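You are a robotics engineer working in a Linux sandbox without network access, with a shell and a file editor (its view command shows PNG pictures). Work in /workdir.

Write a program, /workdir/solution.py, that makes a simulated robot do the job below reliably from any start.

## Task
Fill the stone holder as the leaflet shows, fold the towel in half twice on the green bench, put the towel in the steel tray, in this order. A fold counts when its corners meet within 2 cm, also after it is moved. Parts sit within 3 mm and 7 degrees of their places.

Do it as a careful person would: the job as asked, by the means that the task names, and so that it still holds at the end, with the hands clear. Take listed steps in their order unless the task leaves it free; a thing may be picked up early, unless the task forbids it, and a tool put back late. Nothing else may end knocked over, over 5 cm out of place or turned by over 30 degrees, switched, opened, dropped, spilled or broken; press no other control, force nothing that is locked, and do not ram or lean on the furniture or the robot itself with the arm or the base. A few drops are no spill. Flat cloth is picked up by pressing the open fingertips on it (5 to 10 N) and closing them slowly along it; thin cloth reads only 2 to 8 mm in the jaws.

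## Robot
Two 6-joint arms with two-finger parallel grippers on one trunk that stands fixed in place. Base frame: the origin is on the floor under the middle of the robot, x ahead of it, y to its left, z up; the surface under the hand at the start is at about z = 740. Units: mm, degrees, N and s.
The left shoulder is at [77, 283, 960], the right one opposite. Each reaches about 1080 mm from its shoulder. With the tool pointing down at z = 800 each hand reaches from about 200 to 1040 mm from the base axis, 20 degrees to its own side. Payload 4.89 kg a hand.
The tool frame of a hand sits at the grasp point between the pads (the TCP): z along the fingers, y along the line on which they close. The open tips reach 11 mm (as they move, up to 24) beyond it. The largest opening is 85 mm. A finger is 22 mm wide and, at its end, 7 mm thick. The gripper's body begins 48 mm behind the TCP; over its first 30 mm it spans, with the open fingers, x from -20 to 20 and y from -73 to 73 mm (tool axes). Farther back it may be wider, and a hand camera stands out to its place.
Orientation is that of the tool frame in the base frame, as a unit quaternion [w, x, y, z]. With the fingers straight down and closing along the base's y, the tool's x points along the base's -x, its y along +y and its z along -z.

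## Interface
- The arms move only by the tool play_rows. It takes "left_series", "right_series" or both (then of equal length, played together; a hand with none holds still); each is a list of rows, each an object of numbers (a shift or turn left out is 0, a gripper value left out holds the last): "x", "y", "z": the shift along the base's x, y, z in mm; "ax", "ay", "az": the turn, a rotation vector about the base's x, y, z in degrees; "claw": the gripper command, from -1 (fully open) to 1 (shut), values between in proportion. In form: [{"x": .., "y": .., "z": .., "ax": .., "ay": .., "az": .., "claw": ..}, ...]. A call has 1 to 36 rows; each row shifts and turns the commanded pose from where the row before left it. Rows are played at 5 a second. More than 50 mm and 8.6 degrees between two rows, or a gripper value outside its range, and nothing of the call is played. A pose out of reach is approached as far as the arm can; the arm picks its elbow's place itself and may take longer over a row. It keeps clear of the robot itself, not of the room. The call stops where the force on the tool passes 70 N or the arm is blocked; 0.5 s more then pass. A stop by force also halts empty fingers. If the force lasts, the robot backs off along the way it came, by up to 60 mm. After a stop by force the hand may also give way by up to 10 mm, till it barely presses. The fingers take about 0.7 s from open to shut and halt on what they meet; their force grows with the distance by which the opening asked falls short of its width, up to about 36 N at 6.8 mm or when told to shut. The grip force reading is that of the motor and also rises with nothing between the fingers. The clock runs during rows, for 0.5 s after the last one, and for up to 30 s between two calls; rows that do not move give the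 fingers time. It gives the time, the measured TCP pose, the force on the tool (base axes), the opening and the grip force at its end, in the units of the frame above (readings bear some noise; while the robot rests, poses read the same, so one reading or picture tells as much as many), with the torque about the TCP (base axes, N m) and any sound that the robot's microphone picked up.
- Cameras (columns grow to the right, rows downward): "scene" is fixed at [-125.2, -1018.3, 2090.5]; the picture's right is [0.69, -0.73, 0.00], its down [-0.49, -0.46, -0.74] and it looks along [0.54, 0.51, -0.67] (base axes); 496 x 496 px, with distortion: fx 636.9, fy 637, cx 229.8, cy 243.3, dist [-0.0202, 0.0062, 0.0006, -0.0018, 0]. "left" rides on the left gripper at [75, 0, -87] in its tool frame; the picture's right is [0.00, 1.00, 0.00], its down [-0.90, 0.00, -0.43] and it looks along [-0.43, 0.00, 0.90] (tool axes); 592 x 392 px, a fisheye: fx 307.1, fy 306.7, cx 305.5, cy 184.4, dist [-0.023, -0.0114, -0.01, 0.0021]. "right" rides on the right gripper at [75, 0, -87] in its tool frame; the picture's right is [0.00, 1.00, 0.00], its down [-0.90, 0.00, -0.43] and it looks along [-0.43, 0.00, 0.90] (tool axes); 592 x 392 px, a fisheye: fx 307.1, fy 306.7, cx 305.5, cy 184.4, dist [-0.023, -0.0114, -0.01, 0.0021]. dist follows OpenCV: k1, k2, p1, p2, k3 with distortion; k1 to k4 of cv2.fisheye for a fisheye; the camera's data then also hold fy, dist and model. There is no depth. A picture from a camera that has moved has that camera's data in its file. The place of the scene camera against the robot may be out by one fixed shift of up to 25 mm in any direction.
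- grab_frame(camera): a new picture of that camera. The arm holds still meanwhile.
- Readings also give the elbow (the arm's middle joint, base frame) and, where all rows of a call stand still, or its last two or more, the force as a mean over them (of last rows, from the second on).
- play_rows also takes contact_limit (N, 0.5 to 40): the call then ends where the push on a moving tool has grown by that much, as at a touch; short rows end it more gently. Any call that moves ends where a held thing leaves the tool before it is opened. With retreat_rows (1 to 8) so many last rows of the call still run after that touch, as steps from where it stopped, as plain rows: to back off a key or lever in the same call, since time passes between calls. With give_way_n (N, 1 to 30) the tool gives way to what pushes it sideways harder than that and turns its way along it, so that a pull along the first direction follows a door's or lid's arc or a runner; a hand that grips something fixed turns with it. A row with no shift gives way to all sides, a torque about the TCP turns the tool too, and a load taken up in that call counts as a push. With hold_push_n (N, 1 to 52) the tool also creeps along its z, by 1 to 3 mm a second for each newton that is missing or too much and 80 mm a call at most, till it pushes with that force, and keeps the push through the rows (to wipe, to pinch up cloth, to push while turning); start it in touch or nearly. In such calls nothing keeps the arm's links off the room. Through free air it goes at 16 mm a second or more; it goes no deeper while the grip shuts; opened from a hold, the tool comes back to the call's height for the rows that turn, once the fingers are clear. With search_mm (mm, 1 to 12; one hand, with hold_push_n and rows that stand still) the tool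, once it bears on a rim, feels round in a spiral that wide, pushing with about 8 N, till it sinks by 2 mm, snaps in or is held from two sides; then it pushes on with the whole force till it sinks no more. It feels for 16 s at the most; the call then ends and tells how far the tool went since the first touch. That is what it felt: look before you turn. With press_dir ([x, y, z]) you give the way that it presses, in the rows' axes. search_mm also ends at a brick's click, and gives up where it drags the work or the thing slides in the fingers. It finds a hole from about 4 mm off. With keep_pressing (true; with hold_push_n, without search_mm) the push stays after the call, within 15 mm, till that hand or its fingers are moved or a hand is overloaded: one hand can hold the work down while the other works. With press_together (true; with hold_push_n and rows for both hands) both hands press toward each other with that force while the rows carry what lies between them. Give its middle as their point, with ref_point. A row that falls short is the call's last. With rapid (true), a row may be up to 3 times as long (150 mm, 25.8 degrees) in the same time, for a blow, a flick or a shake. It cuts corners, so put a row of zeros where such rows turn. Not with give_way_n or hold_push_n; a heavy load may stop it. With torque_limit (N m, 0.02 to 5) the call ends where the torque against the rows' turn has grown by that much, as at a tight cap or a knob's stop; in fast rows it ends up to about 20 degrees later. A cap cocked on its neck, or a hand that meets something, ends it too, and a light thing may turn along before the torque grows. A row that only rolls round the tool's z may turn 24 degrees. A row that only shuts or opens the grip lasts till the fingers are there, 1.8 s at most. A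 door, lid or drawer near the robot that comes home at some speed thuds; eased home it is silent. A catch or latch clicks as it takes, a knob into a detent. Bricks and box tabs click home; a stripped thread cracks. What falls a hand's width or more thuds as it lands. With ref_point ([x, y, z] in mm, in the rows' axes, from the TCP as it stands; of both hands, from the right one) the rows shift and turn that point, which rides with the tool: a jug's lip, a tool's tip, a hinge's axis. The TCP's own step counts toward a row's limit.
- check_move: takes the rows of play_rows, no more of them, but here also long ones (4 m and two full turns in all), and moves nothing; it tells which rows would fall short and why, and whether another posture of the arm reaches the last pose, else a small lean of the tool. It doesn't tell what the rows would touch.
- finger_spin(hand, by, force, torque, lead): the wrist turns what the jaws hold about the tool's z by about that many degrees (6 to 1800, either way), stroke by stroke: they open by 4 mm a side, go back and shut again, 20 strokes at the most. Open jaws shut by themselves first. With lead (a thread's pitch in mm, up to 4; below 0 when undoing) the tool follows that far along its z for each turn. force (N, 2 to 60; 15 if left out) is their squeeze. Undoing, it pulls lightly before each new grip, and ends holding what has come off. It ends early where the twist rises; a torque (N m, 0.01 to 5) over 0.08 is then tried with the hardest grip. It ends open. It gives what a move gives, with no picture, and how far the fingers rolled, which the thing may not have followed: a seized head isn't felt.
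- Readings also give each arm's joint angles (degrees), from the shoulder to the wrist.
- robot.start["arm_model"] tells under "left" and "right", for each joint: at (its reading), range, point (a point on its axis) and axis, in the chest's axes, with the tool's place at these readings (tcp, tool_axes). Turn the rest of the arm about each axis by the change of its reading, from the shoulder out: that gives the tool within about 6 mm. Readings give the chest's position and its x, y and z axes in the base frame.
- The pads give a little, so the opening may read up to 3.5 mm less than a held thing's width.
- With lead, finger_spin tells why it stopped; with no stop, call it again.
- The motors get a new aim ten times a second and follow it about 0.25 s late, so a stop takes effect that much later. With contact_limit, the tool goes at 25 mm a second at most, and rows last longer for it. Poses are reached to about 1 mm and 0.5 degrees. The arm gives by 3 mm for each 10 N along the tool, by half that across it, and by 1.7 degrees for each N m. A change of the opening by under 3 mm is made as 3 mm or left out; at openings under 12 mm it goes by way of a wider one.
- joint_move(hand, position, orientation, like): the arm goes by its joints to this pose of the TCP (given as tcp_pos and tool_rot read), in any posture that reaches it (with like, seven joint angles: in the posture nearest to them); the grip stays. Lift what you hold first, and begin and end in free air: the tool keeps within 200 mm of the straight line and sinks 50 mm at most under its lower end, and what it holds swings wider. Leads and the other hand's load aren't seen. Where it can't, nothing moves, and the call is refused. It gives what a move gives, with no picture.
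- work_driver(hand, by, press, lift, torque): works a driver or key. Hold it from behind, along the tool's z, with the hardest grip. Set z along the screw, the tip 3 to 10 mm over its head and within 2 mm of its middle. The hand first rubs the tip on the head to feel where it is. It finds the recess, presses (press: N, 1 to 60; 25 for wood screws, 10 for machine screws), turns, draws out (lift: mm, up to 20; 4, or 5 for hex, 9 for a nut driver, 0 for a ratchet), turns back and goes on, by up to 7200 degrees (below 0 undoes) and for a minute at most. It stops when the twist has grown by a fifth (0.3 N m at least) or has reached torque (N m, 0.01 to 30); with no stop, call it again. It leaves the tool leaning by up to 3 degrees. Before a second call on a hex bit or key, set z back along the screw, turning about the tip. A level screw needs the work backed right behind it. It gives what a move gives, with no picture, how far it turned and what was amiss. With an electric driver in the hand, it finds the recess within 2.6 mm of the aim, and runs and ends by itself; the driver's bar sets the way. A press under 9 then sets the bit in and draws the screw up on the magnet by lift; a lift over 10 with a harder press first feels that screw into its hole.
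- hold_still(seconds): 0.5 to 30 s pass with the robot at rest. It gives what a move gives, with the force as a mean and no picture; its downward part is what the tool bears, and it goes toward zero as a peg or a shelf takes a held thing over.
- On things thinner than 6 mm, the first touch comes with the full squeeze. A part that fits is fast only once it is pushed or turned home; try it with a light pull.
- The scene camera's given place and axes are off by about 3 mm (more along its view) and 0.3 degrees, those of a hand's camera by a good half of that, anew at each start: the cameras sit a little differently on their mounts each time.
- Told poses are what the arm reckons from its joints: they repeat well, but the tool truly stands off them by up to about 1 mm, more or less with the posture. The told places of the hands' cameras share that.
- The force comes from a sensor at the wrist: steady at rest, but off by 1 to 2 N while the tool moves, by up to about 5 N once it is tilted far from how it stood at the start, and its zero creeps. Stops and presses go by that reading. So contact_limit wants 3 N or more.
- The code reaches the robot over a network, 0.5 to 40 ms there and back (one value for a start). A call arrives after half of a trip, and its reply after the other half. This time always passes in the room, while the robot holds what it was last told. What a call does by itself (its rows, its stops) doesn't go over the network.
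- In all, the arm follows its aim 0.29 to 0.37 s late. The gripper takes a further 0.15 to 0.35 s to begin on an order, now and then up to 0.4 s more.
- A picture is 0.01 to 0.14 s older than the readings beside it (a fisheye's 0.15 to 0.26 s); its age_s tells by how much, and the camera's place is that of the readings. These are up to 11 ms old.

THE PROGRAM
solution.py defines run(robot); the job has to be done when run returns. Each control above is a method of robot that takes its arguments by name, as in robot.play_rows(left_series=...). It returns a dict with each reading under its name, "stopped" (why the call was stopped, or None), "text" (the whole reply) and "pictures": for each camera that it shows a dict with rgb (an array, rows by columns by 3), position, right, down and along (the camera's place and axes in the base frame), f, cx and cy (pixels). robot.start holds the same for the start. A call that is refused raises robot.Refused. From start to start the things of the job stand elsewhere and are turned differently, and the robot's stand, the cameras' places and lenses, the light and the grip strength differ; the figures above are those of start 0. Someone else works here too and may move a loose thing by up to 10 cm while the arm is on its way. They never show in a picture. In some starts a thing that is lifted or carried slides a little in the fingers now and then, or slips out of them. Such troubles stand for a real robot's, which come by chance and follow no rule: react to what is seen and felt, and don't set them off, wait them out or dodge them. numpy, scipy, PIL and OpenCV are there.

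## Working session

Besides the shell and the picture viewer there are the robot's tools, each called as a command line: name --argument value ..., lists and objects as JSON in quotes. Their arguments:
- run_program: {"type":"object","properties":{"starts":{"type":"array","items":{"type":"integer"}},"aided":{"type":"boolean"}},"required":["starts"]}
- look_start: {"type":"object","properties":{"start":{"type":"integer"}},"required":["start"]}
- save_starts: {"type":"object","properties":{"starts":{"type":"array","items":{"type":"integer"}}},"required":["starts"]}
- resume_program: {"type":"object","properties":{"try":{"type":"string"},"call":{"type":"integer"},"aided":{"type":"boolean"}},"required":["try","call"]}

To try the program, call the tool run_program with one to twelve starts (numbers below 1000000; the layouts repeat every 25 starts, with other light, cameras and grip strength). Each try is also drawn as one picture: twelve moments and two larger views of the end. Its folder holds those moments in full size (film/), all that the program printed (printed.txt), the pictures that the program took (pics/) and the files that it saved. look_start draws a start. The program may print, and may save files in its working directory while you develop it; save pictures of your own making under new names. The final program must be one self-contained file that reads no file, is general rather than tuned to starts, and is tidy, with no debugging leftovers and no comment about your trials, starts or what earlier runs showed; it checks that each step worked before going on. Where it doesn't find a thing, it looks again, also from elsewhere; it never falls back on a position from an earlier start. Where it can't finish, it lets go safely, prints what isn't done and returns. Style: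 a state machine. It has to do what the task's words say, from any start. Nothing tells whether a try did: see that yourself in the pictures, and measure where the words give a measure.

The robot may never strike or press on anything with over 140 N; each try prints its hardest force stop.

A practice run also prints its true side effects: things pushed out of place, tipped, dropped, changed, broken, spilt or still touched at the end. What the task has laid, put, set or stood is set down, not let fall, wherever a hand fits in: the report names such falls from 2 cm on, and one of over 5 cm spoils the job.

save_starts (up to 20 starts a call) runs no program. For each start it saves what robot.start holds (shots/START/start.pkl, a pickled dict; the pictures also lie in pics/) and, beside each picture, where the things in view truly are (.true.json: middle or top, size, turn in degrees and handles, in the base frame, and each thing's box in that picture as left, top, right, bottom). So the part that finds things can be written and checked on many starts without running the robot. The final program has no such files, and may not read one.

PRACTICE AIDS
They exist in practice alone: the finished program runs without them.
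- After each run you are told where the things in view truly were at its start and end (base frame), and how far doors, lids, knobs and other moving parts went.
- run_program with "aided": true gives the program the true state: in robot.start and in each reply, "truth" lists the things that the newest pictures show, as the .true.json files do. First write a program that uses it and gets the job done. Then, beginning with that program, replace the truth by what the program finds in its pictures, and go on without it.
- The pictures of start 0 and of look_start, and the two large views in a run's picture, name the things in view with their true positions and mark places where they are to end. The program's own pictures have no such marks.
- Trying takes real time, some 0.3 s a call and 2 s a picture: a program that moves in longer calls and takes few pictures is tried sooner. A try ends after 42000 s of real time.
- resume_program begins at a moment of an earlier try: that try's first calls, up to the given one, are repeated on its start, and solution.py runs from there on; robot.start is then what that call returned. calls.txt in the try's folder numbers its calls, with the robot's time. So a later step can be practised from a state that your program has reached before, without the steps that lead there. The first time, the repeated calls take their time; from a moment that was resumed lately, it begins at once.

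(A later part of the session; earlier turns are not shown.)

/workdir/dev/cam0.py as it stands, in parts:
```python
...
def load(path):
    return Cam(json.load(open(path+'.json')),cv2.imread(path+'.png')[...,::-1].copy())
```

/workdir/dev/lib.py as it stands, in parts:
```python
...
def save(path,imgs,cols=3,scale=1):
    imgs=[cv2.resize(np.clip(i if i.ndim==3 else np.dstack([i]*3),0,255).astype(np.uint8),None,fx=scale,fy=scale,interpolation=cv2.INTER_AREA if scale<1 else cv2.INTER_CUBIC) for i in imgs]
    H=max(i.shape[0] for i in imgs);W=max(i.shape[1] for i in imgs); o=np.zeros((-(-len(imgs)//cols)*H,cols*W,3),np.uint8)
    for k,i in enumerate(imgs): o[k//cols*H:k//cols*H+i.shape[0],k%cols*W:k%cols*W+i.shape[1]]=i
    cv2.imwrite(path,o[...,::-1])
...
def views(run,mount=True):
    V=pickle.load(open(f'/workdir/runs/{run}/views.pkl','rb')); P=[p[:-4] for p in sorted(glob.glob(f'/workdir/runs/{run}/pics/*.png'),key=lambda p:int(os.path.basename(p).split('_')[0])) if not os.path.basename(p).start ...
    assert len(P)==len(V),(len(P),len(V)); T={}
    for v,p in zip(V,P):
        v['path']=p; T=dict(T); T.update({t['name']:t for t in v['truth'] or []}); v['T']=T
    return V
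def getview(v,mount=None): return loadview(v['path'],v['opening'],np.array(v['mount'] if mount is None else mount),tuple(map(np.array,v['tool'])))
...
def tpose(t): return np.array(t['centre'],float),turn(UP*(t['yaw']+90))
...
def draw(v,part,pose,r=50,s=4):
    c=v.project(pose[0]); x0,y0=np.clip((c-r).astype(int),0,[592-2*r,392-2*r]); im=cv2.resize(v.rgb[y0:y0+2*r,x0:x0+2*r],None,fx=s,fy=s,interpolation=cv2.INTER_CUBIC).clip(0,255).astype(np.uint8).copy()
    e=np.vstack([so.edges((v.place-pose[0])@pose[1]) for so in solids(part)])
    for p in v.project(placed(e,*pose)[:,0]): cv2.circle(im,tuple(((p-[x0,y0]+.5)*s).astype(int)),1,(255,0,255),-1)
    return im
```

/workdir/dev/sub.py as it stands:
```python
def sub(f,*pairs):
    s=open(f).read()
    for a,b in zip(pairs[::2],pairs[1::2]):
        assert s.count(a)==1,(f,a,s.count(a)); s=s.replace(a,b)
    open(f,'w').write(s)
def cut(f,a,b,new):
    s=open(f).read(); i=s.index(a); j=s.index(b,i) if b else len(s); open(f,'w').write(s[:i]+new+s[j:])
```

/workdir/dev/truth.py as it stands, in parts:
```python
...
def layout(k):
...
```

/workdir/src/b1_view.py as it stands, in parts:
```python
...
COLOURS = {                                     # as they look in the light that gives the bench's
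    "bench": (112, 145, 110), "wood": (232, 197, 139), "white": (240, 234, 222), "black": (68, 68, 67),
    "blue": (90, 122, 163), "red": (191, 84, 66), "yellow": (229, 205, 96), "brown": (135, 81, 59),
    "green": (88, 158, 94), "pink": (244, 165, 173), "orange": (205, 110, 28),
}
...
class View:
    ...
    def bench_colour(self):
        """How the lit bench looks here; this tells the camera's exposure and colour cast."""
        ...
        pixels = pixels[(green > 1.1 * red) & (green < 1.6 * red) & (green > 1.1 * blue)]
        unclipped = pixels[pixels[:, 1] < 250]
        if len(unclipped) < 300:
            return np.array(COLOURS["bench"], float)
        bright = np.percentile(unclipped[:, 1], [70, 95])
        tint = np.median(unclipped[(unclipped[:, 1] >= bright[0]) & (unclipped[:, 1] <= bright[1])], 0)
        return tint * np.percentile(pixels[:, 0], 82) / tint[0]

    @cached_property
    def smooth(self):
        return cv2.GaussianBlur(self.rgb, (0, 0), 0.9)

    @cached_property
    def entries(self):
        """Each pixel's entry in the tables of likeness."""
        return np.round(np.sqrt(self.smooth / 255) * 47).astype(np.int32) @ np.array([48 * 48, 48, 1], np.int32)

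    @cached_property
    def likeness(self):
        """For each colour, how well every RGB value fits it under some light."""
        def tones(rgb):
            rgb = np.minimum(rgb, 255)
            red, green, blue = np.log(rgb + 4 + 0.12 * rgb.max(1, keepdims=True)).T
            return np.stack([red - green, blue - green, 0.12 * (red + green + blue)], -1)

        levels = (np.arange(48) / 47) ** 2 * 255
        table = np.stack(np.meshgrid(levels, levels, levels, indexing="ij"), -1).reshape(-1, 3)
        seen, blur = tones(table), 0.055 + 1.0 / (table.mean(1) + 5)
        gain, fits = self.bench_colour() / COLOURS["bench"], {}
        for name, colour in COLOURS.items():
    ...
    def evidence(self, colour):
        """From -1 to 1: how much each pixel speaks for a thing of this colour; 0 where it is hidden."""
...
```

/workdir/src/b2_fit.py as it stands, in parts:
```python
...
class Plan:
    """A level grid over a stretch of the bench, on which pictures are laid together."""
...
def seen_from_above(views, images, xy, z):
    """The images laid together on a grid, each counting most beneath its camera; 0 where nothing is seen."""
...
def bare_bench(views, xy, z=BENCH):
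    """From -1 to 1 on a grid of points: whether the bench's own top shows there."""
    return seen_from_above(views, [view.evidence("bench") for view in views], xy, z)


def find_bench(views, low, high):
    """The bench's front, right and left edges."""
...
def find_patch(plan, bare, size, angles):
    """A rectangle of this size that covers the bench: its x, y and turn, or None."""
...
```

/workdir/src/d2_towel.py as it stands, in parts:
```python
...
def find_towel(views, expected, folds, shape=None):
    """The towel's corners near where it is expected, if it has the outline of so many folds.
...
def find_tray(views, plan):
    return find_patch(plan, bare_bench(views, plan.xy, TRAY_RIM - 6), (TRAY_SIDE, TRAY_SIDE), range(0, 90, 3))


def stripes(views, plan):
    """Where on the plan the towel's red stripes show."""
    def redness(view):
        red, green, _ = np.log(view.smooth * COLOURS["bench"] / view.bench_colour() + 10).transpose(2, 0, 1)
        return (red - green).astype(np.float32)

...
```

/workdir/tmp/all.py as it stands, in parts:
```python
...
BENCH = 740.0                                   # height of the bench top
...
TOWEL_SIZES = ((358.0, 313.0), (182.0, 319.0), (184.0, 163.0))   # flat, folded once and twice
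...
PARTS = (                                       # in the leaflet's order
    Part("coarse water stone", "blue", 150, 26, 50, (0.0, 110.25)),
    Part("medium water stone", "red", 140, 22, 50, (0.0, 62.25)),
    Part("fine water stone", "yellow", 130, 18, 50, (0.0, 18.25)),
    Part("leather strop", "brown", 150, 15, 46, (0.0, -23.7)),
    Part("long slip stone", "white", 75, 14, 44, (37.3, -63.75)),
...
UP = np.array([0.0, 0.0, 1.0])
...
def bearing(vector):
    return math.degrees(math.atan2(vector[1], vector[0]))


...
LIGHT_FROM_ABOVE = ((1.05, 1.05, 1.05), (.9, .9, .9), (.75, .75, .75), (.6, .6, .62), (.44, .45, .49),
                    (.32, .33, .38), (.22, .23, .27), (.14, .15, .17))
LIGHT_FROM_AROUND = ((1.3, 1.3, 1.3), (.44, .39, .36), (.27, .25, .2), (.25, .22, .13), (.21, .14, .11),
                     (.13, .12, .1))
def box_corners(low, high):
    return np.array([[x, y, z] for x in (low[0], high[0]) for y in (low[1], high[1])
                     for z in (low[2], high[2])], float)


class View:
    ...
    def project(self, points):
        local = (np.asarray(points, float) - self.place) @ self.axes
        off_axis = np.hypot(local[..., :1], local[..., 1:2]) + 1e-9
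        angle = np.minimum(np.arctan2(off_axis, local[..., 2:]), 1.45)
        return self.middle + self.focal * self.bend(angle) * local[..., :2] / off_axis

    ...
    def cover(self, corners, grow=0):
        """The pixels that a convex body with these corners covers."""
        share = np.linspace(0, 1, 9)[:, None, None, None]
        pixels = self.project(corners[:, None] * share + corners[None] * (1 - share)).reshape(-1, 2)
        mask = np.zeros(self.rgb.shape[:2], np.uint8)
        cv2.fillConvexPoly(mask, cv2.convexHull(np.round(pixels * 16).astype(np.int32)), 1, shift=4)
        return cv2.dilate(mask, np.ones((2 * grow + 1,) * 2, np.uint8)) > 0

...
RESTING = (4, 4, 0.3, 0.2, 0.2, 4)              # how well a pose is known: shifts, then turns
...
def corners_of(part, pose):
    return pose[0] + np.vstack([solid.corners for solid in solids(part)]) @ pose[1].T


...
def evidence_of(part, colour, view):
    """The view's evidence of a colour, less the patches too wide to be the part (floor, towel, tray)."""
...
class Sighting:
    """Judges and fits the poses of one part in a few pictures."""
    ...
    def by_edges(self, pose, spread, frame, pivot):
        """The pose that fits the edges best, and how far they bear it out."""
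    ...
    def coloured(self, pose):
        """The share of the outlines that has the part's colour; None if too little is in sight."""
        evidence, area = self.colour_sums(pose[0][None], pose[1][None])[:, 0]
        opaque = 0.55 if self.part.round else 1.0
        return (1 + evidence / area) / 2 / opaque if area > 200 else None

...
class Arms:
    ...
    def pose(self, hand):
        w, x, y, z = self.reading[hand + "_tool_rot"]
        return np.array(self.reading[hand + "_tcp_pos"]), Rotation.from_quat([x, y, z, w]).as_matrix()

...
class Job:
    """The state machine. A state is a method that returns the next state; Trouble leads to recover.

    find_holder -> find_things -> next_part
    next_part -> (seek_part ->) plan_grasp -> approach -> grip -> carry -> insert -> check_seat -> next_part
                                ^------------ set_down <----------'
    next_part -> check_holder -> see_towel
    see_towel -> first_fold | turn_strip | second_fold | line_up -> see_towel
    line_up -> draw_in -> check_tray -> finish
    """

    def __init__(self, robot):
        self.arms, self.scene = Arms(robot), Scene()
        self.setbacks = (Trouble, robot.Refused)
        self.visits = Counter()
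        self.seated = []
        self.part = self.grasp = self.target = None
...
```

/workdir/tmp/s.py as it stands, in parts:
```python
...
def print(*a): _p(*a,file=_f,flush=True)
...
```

```bash
cd /workdir && export OMP_NUM_THREADS=1 && cat > tmp/t25.py <<'E'
exec(open('/workdir/dev/lib.py').read())
import re
from itertools import groupby
def nums(l): return [float(x) for x in re.findall(r'-?\d+\.?\d*',l)]
sc=[]
def log(*a):
    if a[0]=='patch': sc.append(a[2])
for r in sys.argv[1:]:
    V=views(r); L=open(f'/workdir/runs/{r}/log.txt').read().splitlines(); out=r[-3:]; Y=layout(int(r.split('start')[1])%25); b=Y['green bench']['top']; m=[nums(l) for l in L if l.startswith('measured')][-2:]
    ov=[getview(v,m[0][4:10]) for v in V[:4]]+[getview(v) for v in V if v['tag'].startswith('find_things')][:6]
    hol=np.array(m[0][:3]); f=find_bench(ov,hol[:2]-(420,370),hol[:2]+(100,1050)); out+=' bench'+str((np.array(f)-[b[0]-355,b[1]-600,b[1]+600]).round())
    plan=Plan((f[0],hol[1]),(f[0]+560,f[2])); sc.clear(); tw=find_patch(plan,bare_bench(ov,plan.xy),TOWEL_SIZES[0],range(-16,17,2)); tr=find_tray(ov,plan); out+=' tray'+str((tr[:2]-Y['cloth tray']['top'][:2]).round())+str(np.round(sc,2))
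    for tag,g in groupby(V,key=lambda v:v['tag']):
        g=list(g)[:4]
        if not tag.startswith('see_towel'): continue
        Q=np.array(g[-1]['T']['towel']['corners'])[:,:2]; a=np.linalg.norm(Q[1]-Q[0])*np.linalg.norm(Q[2]-Q[1]); folds=0 if a>8e4 else 1 if a>4e4 else 2
        e=Q[1]-Q[0]; e2=Q[2]-Q[1]; lo=e if np.linalg.norm(e)>np.linalg.norm(e2) else e2
        sc.clear(); c=find_towel([getview(v) for v in g],np.r_[Q.mean(0),bearing(lo)+90*(folds==1)],folds)
        out+=f' |{folds} {sc[0]:.2f} '+('None' if c is None else f'{np.linalg.norm(c[:,None]-Q,axis=2).min(1).max():.0f}')
    print(out)
E
R="037_start255 037_start257 037_start266 037_start269 037_start270 037_start272"; python3 tmp/t25.py $R > tmp/old.txt & sleep 3
python3 - <<'E'
exec(open('dev/sub.py').read())
sub('src/b1_view.py','''    @cached_property
    def entries(self):''','''    @cached_property
    def balanced(self):
        """The logarithms of red, green and blue, rid of the camera's exposure and colour cast."""
        return np.log(self.smooth * COLOURS["bench"] / self.bench_colour() + 3).astype(np.float32).transpose(2, 0, 1)

    @cached_property
    def greenness(self):
        """From -1 to 1: whether a pixel is as green as the bench is in any light or shade."""
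        red, green, blue = self.balanced
        margin = np.minimum(green - (red + blue) / 2 - 0.105, green - red)
        return np.clip(margin / 0.04 - (self.smooth[..., 0] > 248) * 9, -1, 1).astype(np.float32)

    @cached_property
    def entries(self):''')
sub('src/b2_fit.py','[view.evidence("bench") for view in views]','[view.greenness for view in views]')
cut('src/d2_towel.py','    def redness',None,'''    redness = [view.balanced[0] - view.balanced[1] for view in views]
    return seen_from_above(views, redness, plan.xy, BENCH + 10) > 0.17
''')
E
python3 tmp/t25.py $R; wait; cat tmp/old.txt
```

```text
255 bench[-5. -2. -2.] tray[ 1. -3.][0.91 0.94] |0 0.94 3 |1 1.00 3 |1 0.76 3 |1 0.76 8 |1 0.76 5 |2 0.98 4 |2 0.96 5
257 bench[-1. -1.  1.] tray[2. 2.][0.94 0.94] |0 0.95 4 |1 1.00 3 |1 0.77 3 |2 0.99 5 |2 0.99 9
266 bench[-6.  3. -1.] tray[ 3. -2.][0.93 0.94] |0 0.95 4 |1 0.99 2 |1 0.77 3 |2 0.97 8 |2 0.73 9
269 bench[ 0.  0. -2.] tray[ 3. -3.][0.92 0.93] |0 0.95 3 |1 1.00 2 |1 0.76 4 |2 0.98 5 |2 0.99 6
270 bench[-2.  0.  2.] tray[2. 0.][0.93 0.93] |0 0.95 4 |1 1.00 4 |1 0.76 4 |1 0.76 5 |2 0.98 8 |2 0.81 7
272 bench[-2.  2. -2.] tray[ 1. -2.][0.94 0.91] |0 0.96 4 |1 0.99 3 |1 0.77 5 |1 0.77 4 |2 1.00 9 |2 0.80 9
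255 bench[-5. -2. -2.] tray[ 3. -3.][0.9  0.91] |0 0.94 3 |1 0.96 3 |1 0.74 3 |1 0.75 7 |1 0.74 4 |2 0.94 4 |2 0.91 5
257 bench[1. 1. 1.] tray[2. 2.][0.93 0.91] |0 0.95 4 |1 0.97 3 |1 0.76 3 |2 0.97 6 |2 0.98 9
266 bench[-4. 45. -1.] tray[ 3. -2.][0.73 0.81] |0 0.75 4 |1 0.77 2 |1 0.53 3 |2 0.63 9 |2 0.48 None
269 bench[ 0.  0. -2.] tray[ 3. -3.][0.91 0.87] |0 0.92 3 |1 0.97 3 |1 0.74 4 |2 0.95 5 |2 0.96 6
270 bench[-2.  0.  0.] tray[2. 0.][0.85 0.86] |0 0.87 3 |1 0.89 4 |1 0.67 4 |1 0.67 5 |2 0.83 7 |2 0.72 7
272 bench[-2.  4. -4.] tray[ 1. -2.][0.77 0.69] |0 0.65 4 |1 0.76 3 |1 0.65 7 |1 0.65 6 |2 0.84 9 |2 0.63 9
```

```bash
cd /workdir; grep -B7 -A12 "SETBACK" runs/037_start272/log.txt | grep -vE "^(play|VIEW)" | cut -c1-170; echo; grep -B9 -A22 "SETBACK" runs/037_start269/log.txt | grep -vE "^(VIEW)" | awk '!/^play/ || /contact_limit/' | cut -c1-190; grep -h "^confirm" runs/037*/log.txt | awk '{print $2}' | sort -n | head -12 | tr '\n' ' '; grep -n "^LIKELY" src/*.py
```

```text
STATE next_part brown
STATE plan_grasp white
plan right 30 [0 0 1] None
STATE approach white
confirm 0.27 [-1.88 1.52 3.32] [-0 -1.19 -0] [TRUE-est [124.37 -24.09 -25.46] tilt 0]
SETBACK the long slip stone is not where it was
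STATE recover white
STATE seek_part white
search white [720.34 -422.43] [0.67]
search white [672.34 -450.43] [0.74]

confirm 0.92 [0.26 0.87 -0.18] [-0.09 -0.09 0.11] [TRUE-est [-0.73 0.38 0.65] tilt 0]
neighbour white 0.78
neighbour yellow 0.88
neighbour green 0.92
neighbour red 0.77
neighbour brown 0.72
STATE grip blue
play right:[[689.9 -318.2 814.8] 41.6 [-1.4 -1.2 0.6]] 2 contact_limit:6 stopped in row 2 (right hand): the force on the tool changed by as much as was asked; the   95.2
SETBACK the fingers met something beside the coarse water stone
STATE recover blue
STATE seek_part blue
seat blue 0 5.32 [1.3 0.02 -5.11]
search blue [692.28 -284.38] [0.94]
noted blue [[650.93 -302.54 764.39] [0 -0.01 1] 24.8]
STATE next_part blue
STATE plan_grasp blue
plan right 42 [0 0 1] None
STATE approach blue
confirm 0.91 [-0.08 0.46 0.09] [-0.02 -0.19 0.08] [TRUE-est [-0.86 0.08 0.52] tilt 0]
neighbour white 0.79
neighbour yellow 0.87
0.27 0.45 0.46 0.48 0.51 0.52 0.53 0.61 0.64 0.67 0.69 0.7 
```

```bash
cd /workdir && cat src/b3_parts.py; grep -h "noted white\|noted blue" runs/037_start272/log.txt runs/037_start269/log.txt; for f in runs/037*/log.txt; do awk -v f=${f:14:3} '/^STATE/{s=$2" "$3} /^confirm/ && $2<0.66 {print f,s,$0}' $f | cut -c1-150; done
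```

```text
# ---------------------------------------------------------------- the parts

RESTING = (4, 4, 0.3, 0.2, 0.2, 4)              # how well a pose is known: shifts, then turns
ANYHOW = (6, 6, 10, 14, 14, 6)
SURE, LIKELY = 0.7, 0.45                        # ratings of a fit


class Solid:
    """A convex body of one colour, its edges cut into pieces. Each piece knows its two faces' normals."""

    def __init__(self, colour, corners, bare_below=np.inf):
        self.colour, self.corners = colour, corners
        hull, pieces = ConvexHull(corners), []
        for face, (triangle, neighbours) in enumerate(zip(hull.simplices, hull.neighbors)):
            for k, other in enumerate(neighbours):
                left, right = hull.equations[[face, other], :3]
                start, end = corners[np.delete(triangle, k)]
                if other > face and left @ right < 0.9999:
                    if np.cross(left, right) @ (end - start) < 0:
                        left, right = right, left
                    count = max(1, round(np.linalg.norm(end - start) / 6))
                    step = (end - start) / count
                    pieces += [(start + (n + 0.5) * step, step, left, right) for n in range(count)]
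        self.middles, self.steps, self.left, self.right = np.moveaxis(np.array(pieces), 1, 0)
        self.bare = self.middles[:, 2] < bare_below

    def facing(self, camera):
        """Whether the faces left and right of each piece are turned to the camera (in own axes)."""
        return [camera @ normals.T > (self.middles * normals).sum(1) for normals in (self.left, self.right)]

    def edges(self, camera):
        """The outline and the creases that the camera sees."""
        left, right = self.facing(camera)
        shown = (left != right) | (left & ((self.left * self.right).sum(1) < 0.2))
        ways = self.steps / np.linalg.norm(self.steps, axis=1, keepdims=True)
        return np.stack([self.middles, ways], 1)[shown & self.bare]

    def sums(self, view, running, middles, axes):
        """For many poses: an image's sum over the outline's inside (from its running sums), and its area."""
        left, right = self.facing(np.einsum("ni,nij->nj", view.place - middles, axes))
        points = middles[:, None] + self.middles @ axes.transpose(0, 2, 1)
        pixels = view.project(points)
        rise = (view.project(points + 0.1 * self.steps @ axes.transpose(0, 2, 1)) - pixels)[..., 1] * 10
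        weights = rise * (right.astype(float) - left)
        pixels = np.clip(pixels, 0, [running.shape[1] - 1, running.shape[0] - 1])
        return (view.sample(running, pixels) * weights[..., None]).sum(1).T


@cache
def solids(part):
    """A part's bodies about its middle, in its own axes: length, width and height."""
    if not part.round:
        half = part.size / 2 - 0.4              # the rounded edges make it look smaller
        return (Solid(part.colour, box_corners(-half, half)),)

    def turned(*profile):
        return np.vstack([circle(diameter, top - depth, 20)[:, 0] for depth, diameter in profile])

    top = part.height / 2
    return (Solid(part.colour, turned((part.height, part.width), (38, part.width), (24.5, 19)), top - 25),
            Solid("black", turned((24.5, 19), (12, 19), (0, 6)), top - 1))


def corners_of(part, pose):
    return pose[0] + np.vstack([solid.corners for solid in solids(part)]) @ pose[1].T


def standing_height(part, axes):
    return np.abs(axes[2]) @ part.size


def resting(part, xy, axes, floor=BENCH):
    """The pose in which the part, turned so, touches the floor."""
    return at_height(xy, floor + standing_height(part, axes) / 2), axes


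def evidence_of(part, colour, view):
    """The view's evidence of a colour, less the patches too wide to be the part (floor, towel, tray)."""
    evidence = view.evidence(colour)
    if colour not in ("black", "white"):
        return evidence
    radius = 0.6 * np.hypot(*np.sort(part.size)[:2]) * view.focal[0] / max(view.place[2] - BENCH - 70, 50)
    patches = cv2.morphologyEx(((evidence > 0) | ~view.free).astype(np.uint8), cv2.MORPH_CLOSE, np.ones((7, 7)))
    cores = cv2.distanceTransform(patches, cv2.DIST_L2, 5) > radius
    wide = cv2.distanceTransform((~cores).astype(np.uint8), cv2.DIST_L2, 5) < radius + 3
    return np.where(wide, np.minimum(evidence, 0), evidence)


class Sighting:
    """Judges and fits the poses of one part in a few pictures."""

    def __init__(self, part, views, others=()):
        self.part, self.views, self.others = part, views, others
        self.running = [{solid.colour: np.dstack([evidence_of(part, solid.colour, view), view.free])
                         .cumsum(1, dtype=np.float32) for solid in solids(part)} for view in views]
        self.random = np.random.default_rng(0)

    def colour_sums(self, middles, axes):
        """For many poses: the evidence within the outlines and the pixels there, over all pictures."""
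        return sum(solid.sums(view, running[solid.colour], middles, axes)
                   for view, running in zip(self.views, self.running) for solid in solids(self.part))

    def by_colour(self, pose, spread, frame, pivot):
        """Narrow down the pose whose outlines hold the most of the part's colour."""
        mean, spread = np.zeros(6), np.array(spread, float)
        for _ in range(7):
            steps = mean + spread * self.random.standard_normal((120, 6))
            score = self.colour_sums(*stepped(pose, steps, frame, pivot))[0]
            best = steps[np.argsort(-score)[:15]]
            mean, spread = best.mean(0), 0.4 * spread + 0.6 * best.std(0)
        return stepped(pose, mean, frame, pivot)

    def by_edges(self, pose, spread, frame, pivot):
        """The pose that fits the edges best, and how far they bear it out."""
        shown = {}
        for view in self.views:
            edges = np.vstack([solid.edges((view.place - pose[0]) @ pose[1]) for solid in solids(self.part)])
            shown[view] = edges[~hidden(view.place, placed(edges, *pose)[:, 0], self.others)]

        def model(view, steps):
            return placed(shown[view], *stepped(pose, steps, frame, pivot))

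        views = [view for view in self.views if len(shown[view]) > 4]
        if not views:
            return pose, 0.0
        steps, misses = fit_edges(views, model, np.zeros(6), spread, (5, 3, 2))
        return stepped(pose, steps, frame, pivot), agreement(misses)

    def coloured(self, pose):
        """The share of the outlines that has the part's colour; None if too little is in sight."""
        evidence, area = self.colour_sums(pose[0][None], pose[1][None])[:, 0]
        opaque = 0.55 if self.part.round else 1.0
        return (1 + evidence / area) / 2 / opaque if area > 200 else None

    def fit(self, pose, spread, frame=np.eye(3), pivot=None):
        """Refine a pose, known to about spread along and about the frame's axes; also rates it (0 to 1)."""
        pivot = pose[0] if pivot is None else pivot
        fits = []
        for start in (pose, self.by_colour(pose, spread, frame, pivot)):
            found, borne_out = self.by_edges(start, spread, frame, pivot)
            fits.append((found, borne_out * np.clip(((self.coloured(found) or 0) - 0.25) / 0.45, 0, 1)))
        return max(fits, key=lambda fit: fit[1])

    def rough_pose(self, xy, rest, floor):
        """The best of many places and turns about a spot, for one way of resting."""
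        count, reach = 900, 8 + self.part.size.max() / 7
        axes = turn(self.random.uniform(0, 360, (count, 1)) * UP) @ rest
        middles = resting(self.part, xy, rest, floor)[0] + self.random.normal(0, reach, (count, 3)) * [1, 1, 0]
        best = self.colour_sums(middles, axes)[0].argmax()
        return self.by_colour((middles[best], axes[best]), (6, 6, 0.1, 0.1, 0.1, 8), np.eye(3), middles[best])


def colour_spots(part, views, plan, count=4):
    """Where the part's colour gathers on the bench, best first."""
    total, seen = 0.0, 0
    for view in views:
        evidence = np.maximum(evidence_of(part, part.colour, view), -0.3)
        for z in (BENCH + 8, BENCH + 20, BENCH + 36):
            values, in_sight = drape(view, evidence, plan.xy, z)
            total, seen = total + values * in_sight, seen + in_sight
    layer = ((total - 0.3 * np.maximum(6 - seen, 0)) / np.maximum(seen, 6)).astype(np.float32)
    size = math.sqrt(part.length * part.width) / 4 / plan.CELL
    peaks = cv2.GaussianBlur(layer, (0, 0), size) - 0.8 * cv2.GaussianBlur(layer, (0, 0), 3 * size)
    for _ in range(count):
        xy = plan.xy[np.unravel_index(peaks.argmax(), peaks.shape)]
        peaks[np.linalg.norm(plan.xy - xy, axis=2) < 30 + part.length / 3] = -np.inf
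        yield xy


def nearest_views(views, point, count=4):
    showing = [view for view in views if view.shows(point)]
    return sorted(showing, key=lambda view: np.linalg.norm(view.place - point))[:count]


def search_part(part, views, plan, others):
    """The part's pose, upright if it is, else lying or leaning anyhow; None if it is not seen."""
    spots = [(xy, nearest_views(views, at_height(xy, BENCH + 25))) for xy in colour_spots(part, views, plan)]
    spots = [(xy, Sighting(part, some, others)) for xy, some in spots if len(some) > 1]
    rests = [np.eye(3), turn([90, 0, 0])] + [turn([0, 90, 0])] * (not part.round)
    best = None, LIKELY
    for spread, ways, floors, count in ((RESTING, rests[:1], [BENCH], 4), (RESTING, rests[1:], [BENCH], 4),
                                        (ANYHOW, rests, [BENCH, HOLDER_TOP], 2)):
        for xy, sighting in spots[:count]:
            fits = [sighting.fit(sighting.rough_pose(xy, rest, floor), spread) for rest in ways for floor in floors]
            best = max([best] + fits, key=lambda fit: fit[1])
            log("search", part.colour, xy, [fit[1] for fit in fits])  #DBG
            if best[1] > SURE:
                return best[0]
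    return best[0]


def seat_fit(part, seat, views, others):
    """How far what stands out of the pocket is from where it belongs; infinite if it is not the part."""
    if not views:
        return np.inf
    stub = replace(part, height=part.height - POCKET_DEPTH)
    due = resting(stub, *seat, HOLDER_TOP)
    spread = (0.3, 0.3, 0.3, 0.2, 0.1, 0.1) if len(views) == 1 else (0.7, 0.7, 3, 0.5, 2, 0.3)
    pose, rating = Sighting(stub, views, others).fit(due, spread)
    off = np.linalg.norm(corners_of(stub, pose) - corners_of(stub, due), axis=1).mean()
    log("seat", part.colour, rating, off, pose[0] - due[0])  #DBG
    return off if rating > 0.5 else np.inf


def stepped(pose, steps, frame, pivot):
    """A pose after a shift along and a turn about the frame's axes; steps may hold many."""
    rotation = turn(steps[..., 3:] @ frame.T)
    return pivot + rotation @ (pose[0] - pivot) + steps[..., :3] @ frame.T, rotation @ pose[1]


def hidden(camera, points, boxes):
    """Which points lie behind one of the boxes (middle, axes, half sizes) or in it."""
    behind = np.zeros(len(points), bool)
    for middle, axes, half in boxes:
        start, rays = (camera - middle) @ axes, (points - camera) @ axes + 1e-9
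        ends = np.sort([(-half - start) / rays, (half - start) / rays], axis=0)
        behind |= ends[0].max(1) < np.minimum(ends[1].min(1), 0.99)
    return behind
noted blue [[731.03 -271.5 765.53] [-0 0 1] 166.96]
noted white [[571.51 -414.43 784.14] [-0.99 -0.04 0.15] 76.89]
noted white [[693.91 -438.36 761.92] [0 0.01 1] 31.54]
noted blue [[693.47 -317.25 764.52] [0 -0.01 1] 25.95]
noted white [[777.76 -442.38 762.04] [0 -0 1] -104.31]
noted blue [[650.93 -302.54 764.39] [0 -0.01 1] 24.8]
266 approach white confirm 0.61 [-1.4 -0.52 -0] [0.05 -0.03 -0.37] [TRUE-est [-0.82 -0.77 0.21] tilt 0]
266 grip white confirm 0.45 [0.31 -0.07 0.2] [0.13 0.1 -0.06] [TRUE-est [-1.13 -0.71 0.01] tilt 0]
270 approach pink confirm 0.53 [0.25 -1.87 0.16] [-0 -0.05 -3.22] [TRUE-est [-0.32 0.34 -0.13] tilt 0]
270 grip pink confirm 0.46 [-0.19 0.03 -0.13] [0.08 0.08 0.14] [TRUE-est [-0.13 0.31 -0] tilt 0]
272 approach white confirm 0.27 [-1.88 1.52 3.32] [-0 -1.19 -0] [TRUE-est [124.37 -24.09 -25.46] tilt 0]
272 approach white confirm 0.51 [-0.11 0.32 -0] [-0.02 0.04 -0.93] [TRUE-est [0.21 1.04 0.09] tilt 0]
272 grip white confirm 0.48 [0.27 -0.03 -0.12] [-0.29 0.02 -0.13] [TRUE-est [-0.07 1.07 0.21] tilt 0]
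272 grip pink confirm 0.52 [-0.02 0.09 0.15] [0.09 0.16 -0.93] [TRUE-est [0.61 0.67 -0.11] tilt 0]
272 approach orange confirm 0.64 [-0.19 0.79 -0.24] [0.07 -0.31 10.65] [TRUE-est [-0.37 1.66 1.07] tilt 0]
```

```bash
cd /workdir && export OMP_NUM_THREADS=1 && cat > tmp/t26.py <<'E'
exec(open('/workdir/dev/lib.py').read())
ims=[];ev=[]
for r,col in (('266','white'),('272','white'),('270','pink'),('272','pink')):
    V=views('037_start'+r); part=next(p for p in PARTS if p.colour==col); x=[v for v in V if v['tag']=='grip '+col][0]; v=getview(x); pose=tpose(x['T'][part.name])
    S=Sighting(part,[v]); p2,b=S.by_edges(pose,RESTING,np.eye(3),pose[0]); print(r,col,'edges',round(b,2),'colour',S.coloured(pose))
    ims.append(draw(v,part,pose,75,2)); c=v.project(pose[0]); x0,y0=np.clip((c-75).astype(int),0,[592-150,392-150]); ev.append(cv2.resize((evidence_of(part,col,v)[y0:y0+150,x0:x0+150]+1)*127,None,fx=2,fy=2))
save('tmp/s.png',ims+ev,4,1)
E
python3 tmp/t26.py
```

```text
266 white edges 0.66 colour 0.5095364621281001
272 white edges 0.68 colour 0.4562690196131669
270 pink edges 0.76 colour 0.571358427430749
272 pink edges 0.81 colour 0.4973671855782661
```

View /workdir/tmp/s.png

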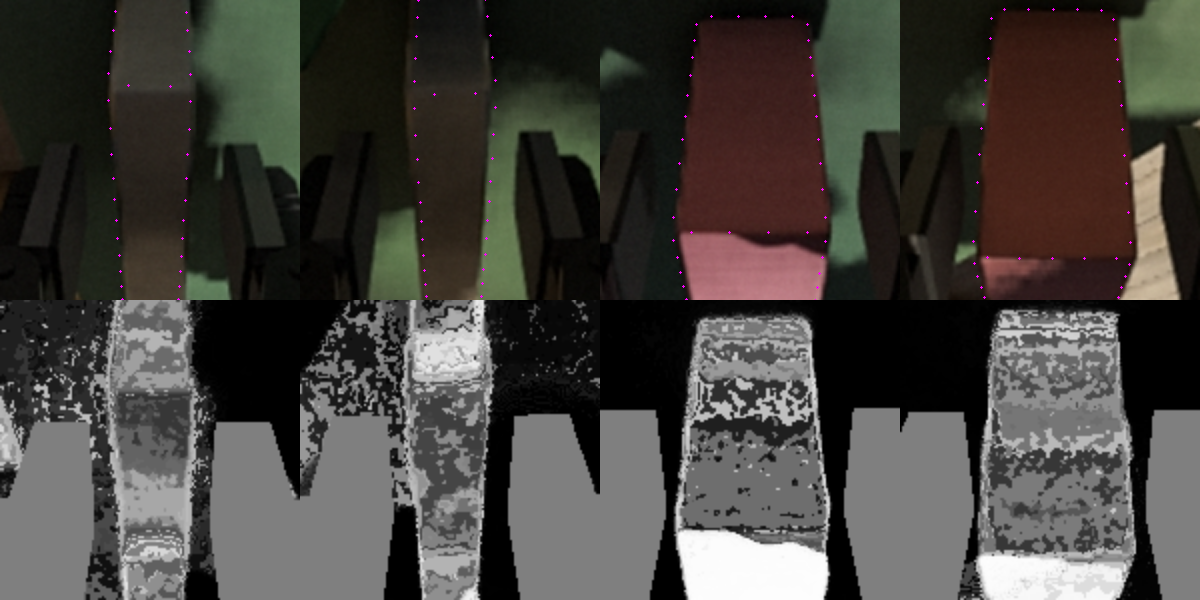

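```bash
cd /workdir && export OMP_NUM_THREADS=1 && ls runs/*/views.pkl | tr '\n' ' ' | sed 's/runs\///g; s/\/views.pkl//g'; cat > tmp/t27.py <<'E'
exec(open('/workdir/dev/lib.py').read())
import pickle
rng=np.random.default_rng(0); D={c:[] for c in COLOURS}
for r in sorted(glob.glob('runs/03[1237]*')):
    r=r[5:]
    try: V=views(r)
    except Exception as e: print('skip',r); continue
    V=[x for x in V if not x['tag'].startswith(('see_','first','turn','second','line','draw','check_tray'))]
    for x in V[::max(1,len(V)//40)]:
        v=getview(x,x.get('mount') or np.zeros(6)); now={t['name']:t for t in x['truth'] or []}
        P={p:tpose(now[p.name]) for p in PARTS if p.name in now and now[p.name]['tilt']<2}
        M={p:v.cover(corners_of(p,P[p])) for p in P if np.linalg.norm(P[p][0]-v.place)<450 and (P[p][0]-v.place)@v.axes[:,2]>40}
        bal=v.smooth*COLOURS['bench']/v.bench_colour(); ok=v.free&(v.smooth.max(2)<250)
        for p,m in M.items():
            q=p if not p.round else replace(p,height=60); pose=P[p] if not p.round else (P[p][0]-20*UP,P[p][1])
            if P[p][0][2]-p.height/2>745 and P[p][0][2]-p.height/2<752: q=replace(q,height=q.height-22); pose=(pose[0]+11*UP,pose[1])
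            h=q.size/2*(0.7 if p.round else 1); h[2]=q.height/2; m=v.cover(pose[0]+box_corners(-h,h)@pose[1].T); m=cv2.erode(m.astype(np.uint8),np.ones((9,9)))>0
            for o,mo in M.items():
                if o!=p: m&=~mo
            px=bal[m&ok]
            if len(px)>30: D[p.colour].append(np.c_[px[rng.integers(len(px),size=60)],np.full(60,int(r.split('start')[1]))])
        m=(cv2.erode((v.greenness>.9).astype(np.uint8),np.ones((7,7)))>0)&ok
        for mo in M.values(): m&=~mo
        px=bal[m]
        if len(px)>30: D['bench'].append(np.c_[px[rng.integers(len(px),size=100)],np.full(100,int(r.split('start')[1]))])
D={c:np.vstack(a) for c,a in D.items() if a}; pickle.dump(D,open('tmp/px.pkl','wb')); print({c:len(a) for c,a in D.items()},set(D['bench'][:,3]))
import matplotlib; matplotlib.use('Agg'); import matplotlib.pyplot as plt
E
sed -i '$d' tmp/t27.py; cat >> tmp/t27.py <<'E'
ims=[]
for k in range(2):
    im=np.full((500,560,3),255,np.uint8)
    for c,a in D.items():
        r,g,b=np.log(a[:,:3]+3).T; x=((r-g if k==0 else b-g)+(0.8 if k==0 else 1.5))*230; y=(5.8-(r+g+b)/3)*150
        s=rng.permutation(len(x))[:2500]; ok=(x[s]>0)&(x[s]<558)&(y[s]>0)&(y[s]<498); col=COLOURS[c] if c!='white' else (170,170,255)
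        for dx in (0,1): im[y[s][ok].astype(int),x[s][ok].astype(int)+dx]=col
    ims.append(im)
save('tmp/s.png',ims,2,1)
E
python3 tmp/t27.py
```

```text
031_start0 031_start13 032_start105 032_start132 032_start160 032_start190 032_start217 032_start248 032_start27 032_start53 033_start160 033_start9 034_start9 035_start9 036_start9 037_start255 037_start257 037_start266 037_start269 037_start270 037_start272 038_start257 039_start270 040_start257 041_start270 042_start255 043_start269 044_start272 {'bench': 112200, 'white': 27660, 'black': 15900, 'blue': 42780, 'red': 40740, 'yellow': 34680, 'brown': 35940, 'green': 29820, 'pink': 16080, 'orange': 14280} {np.float64(0.0), np.float64(160.0), np.float64(257.0), np.float64(132.0), np.float64(105.0), np.float64(9.0), np.float64(266.0), np.float64(13.0), np.float64(269.0), np.float64(270.0), np.float64(272.0), np.float64(53.0), np.float64(248.0), np.float64(217.0), np.float64(27.0), np.float64(190.0), np.float64(255.0)}
```

View /workdir/tmp/s.png

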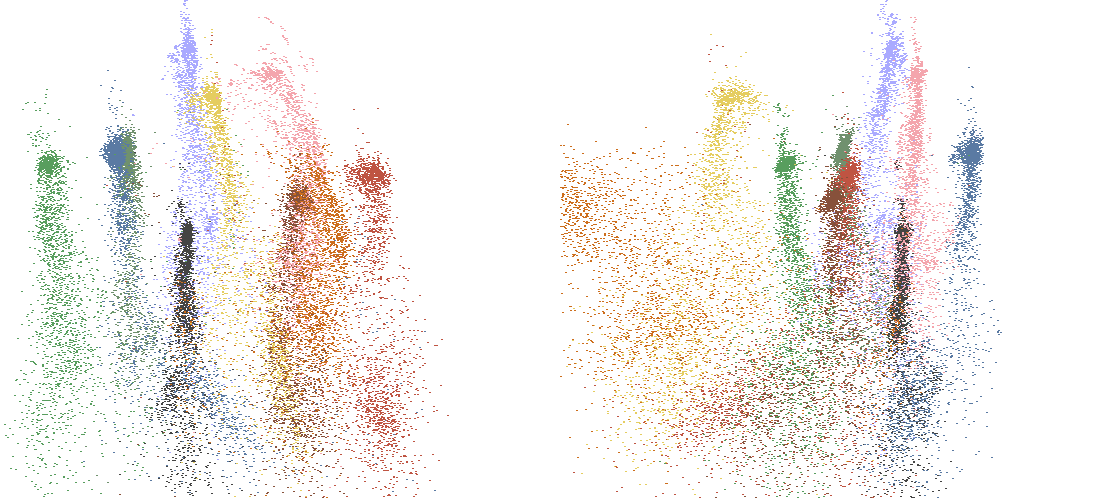

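```bash
cd /workdir && export OMP_NUM_THREADS=1 && cat > tmp/t28.py <<'E'
exec(open('/workdir/dev/lib.py').read())
import pickle
D=pickle.load(open('tmp/px.pkl','rb')); rng=np.random.default_rng(0); names=list(D)
def tones(rgb):
    rgb=np.minimum(rgb,255); r,g,b=np.log(rgb+4+.12*rgb.max(-1,keepdims=True)).T; return np.stack([r-g,b-g,.12*(r+g+b)],-1)
def d2(px,P): return ((tones(px)[:,None]-tones(P)[None])**2).sum(2)/(0.055+1/(px.mean(1)+5))[:,None]**2
def rate(PR):
    out=''
    for c in names:
        px=D[c][:,:3]; F={n:(1+d2(px,P).min(1)/4)**-4 for n,P in PR.items()}
        def ev(col):
            rest=np.max([f*(1 if n=='bench' else .1 if {n,col}=={'black','white'} else .4) for n,f in F.items() if n!=col],0)+.002; return (F[col]-rest)/(F[col]+rest)
        e=(ev(c)+1)/2; per=e[:len(e)//(100 if c=='bench' else 60)*(100 if c=='bench' else 60)].reshape(-1,100 if c=='bench' else 60).mean(1)
        oth={n:((ev(n)+1)/2).mean() for n in names if n!=c}; w=max(oth,key=oth.get)
        out+=f"{c} {np.percentile(per,2):.2f}/{np.percentile(per,10):.2f}/{e.mean():.2f} ({w} {oth[w]:.2f}); "
    print(out)
LA=np.array(LIGHT_FROM_ABOVE); LR=np.array(LIGHT_FROM_AROUND)
old={n:np.array(c)*(LA if n=='bench' else np.vstack([LA,LR])) for n,c in COLOURS.items()}; rate(old)
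L0=np.vstack([LA,[[.55,.51,.48],[.4,.36,.35],[.28,.25,.25]],LR,[[.33,.26,.2],[.16,.1,.06]]]); nA=11
S={c:D[c][rng.integers(len(D[c]),size=1500),:3] for c in names}
def protos(L,sh,c):
    t=np.clip((1-L.mean(1,keepdims=True))/.6,0,1); P=L*(np.array(COLOURS[c])*(1-t)+sh[c]*t); return P[:nA] if c=='bench' else P
def unpack(x): return L0*np.exp(x[:L0.size].reshape(-1,3)),{c:np.array(COLOURS[c])*np.exp([a,0,b]) for c,(a,b) in zip(names,x[L0.size:].reshape(-1,2))}
x=np.zeros(L0.size+2*len(names))
for it in range(12):
    L,sh=unpack(x); A={c:d2(S[c],protos(L,sh,c)) for c in names}; I={c:A[c].argmin(1) for c in names}; W={c:np.sqrt(1/(1+A[c].min(1)/6))/(0.055+1/(S[c].mean(1)+5)) for c in names}; T={c:tones(S[c]) for c in names}
    def res(x):
        L,sh=unpack(x); return np.concatenate([((T[c]-tones(protos(L,sh,c))[I[c]])*W[c][:,None]).ravel() for c in names]+[x*25])
    x=least_squares(res,x,max_nfev=3).x
L,sh=unpack(x); sh['wood']=np.array(COLOURS['wood'])*[1.06,1,.93]; print([tuple(map(float,l)) for l in L.round(2)]); print({c:tuple(int(v) for v in s.round()) for c,s in sh.items()})
rate({c:protos(L,sh,c) for c in COLOURS})
E
python3 tmp/t28.py
```

```text
bench 0.73/0.86/0.96 (blue 0.06); white 0.47/0.60/0.82 (black 0.29); black 0.73/0.79/0.90 (white 0.59); blue 0.46/0.63/0.84 (black 0.19); red 0.41/0.62/0.84 (orange 0.14); yellow 0.40/0.54/0.80 (orange 0.22); brown 0.43/0.67/0.84 (pink 0.19); green 0.71/0.94/0.97 (bench 0.02); pink 0.64/0.81/0.91 (brown 0.11); orange 0.20/0.56/0.77 (yellow 0.12); 
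[(0.99, 1.01, 1.0), (0.93, 0.91, 0.91), (0.77, 0.76, 0.75), (0.62, 0.63, 0.62), (0.47, 0.47, 0.48), (0.34, 0.35, 0.4), (0.23, 0.24, 0.26), (0.14, 0.15, 0.18), (0.6, 0.55, 0.54), (0.35, 0.34, 0.33), (0.26, 0.24, 0.23), (1.31, 1.36, 1.29), (0.46, 0.42, 0.38), (0.24, 0.24, 0.2), (0.27, 0.24, 0.12), (0.21, 0.15, 0.11), (0.13, 0.12, 0.11), (0.33, 0.27, 0.2), (0.16, 0.11, 0.07)]
{'bench': (112, 145, 115), 'white': (237, 234, 210), 'black': (66, 68, 68), 'blue': (98, 122, 159), 'red': (188, 84, 62), 'yellow': (249, 205, 86), 'brown': (126, 81, 57), 'green': (86, 158, 96), 'pink': (273, 165, 176), 'orange': (184, 110, 41), 'wood': (246, 197, 129)}
bench 0.93/0.97/0.99 (blue 0.02); white 0.61/0.76/0.89 (black 0.29); black 0.75/0.80/0.87 (white 0.64); blue 0.54/0.68/0.85 (black 0.19); red 0.56/0.71/0.86 (pink 0.13); yellow 0.53/0.69/0.86 (orange 0.18); brown 0.58/0.76/0.88 (white 0.13); green 0.72/0.94/0.97 (bench 0.02); pink 0.76/0.91/0.96 (brown 0.03); orange 0.28/0.65/0.79 (yellow 0.15); 
```

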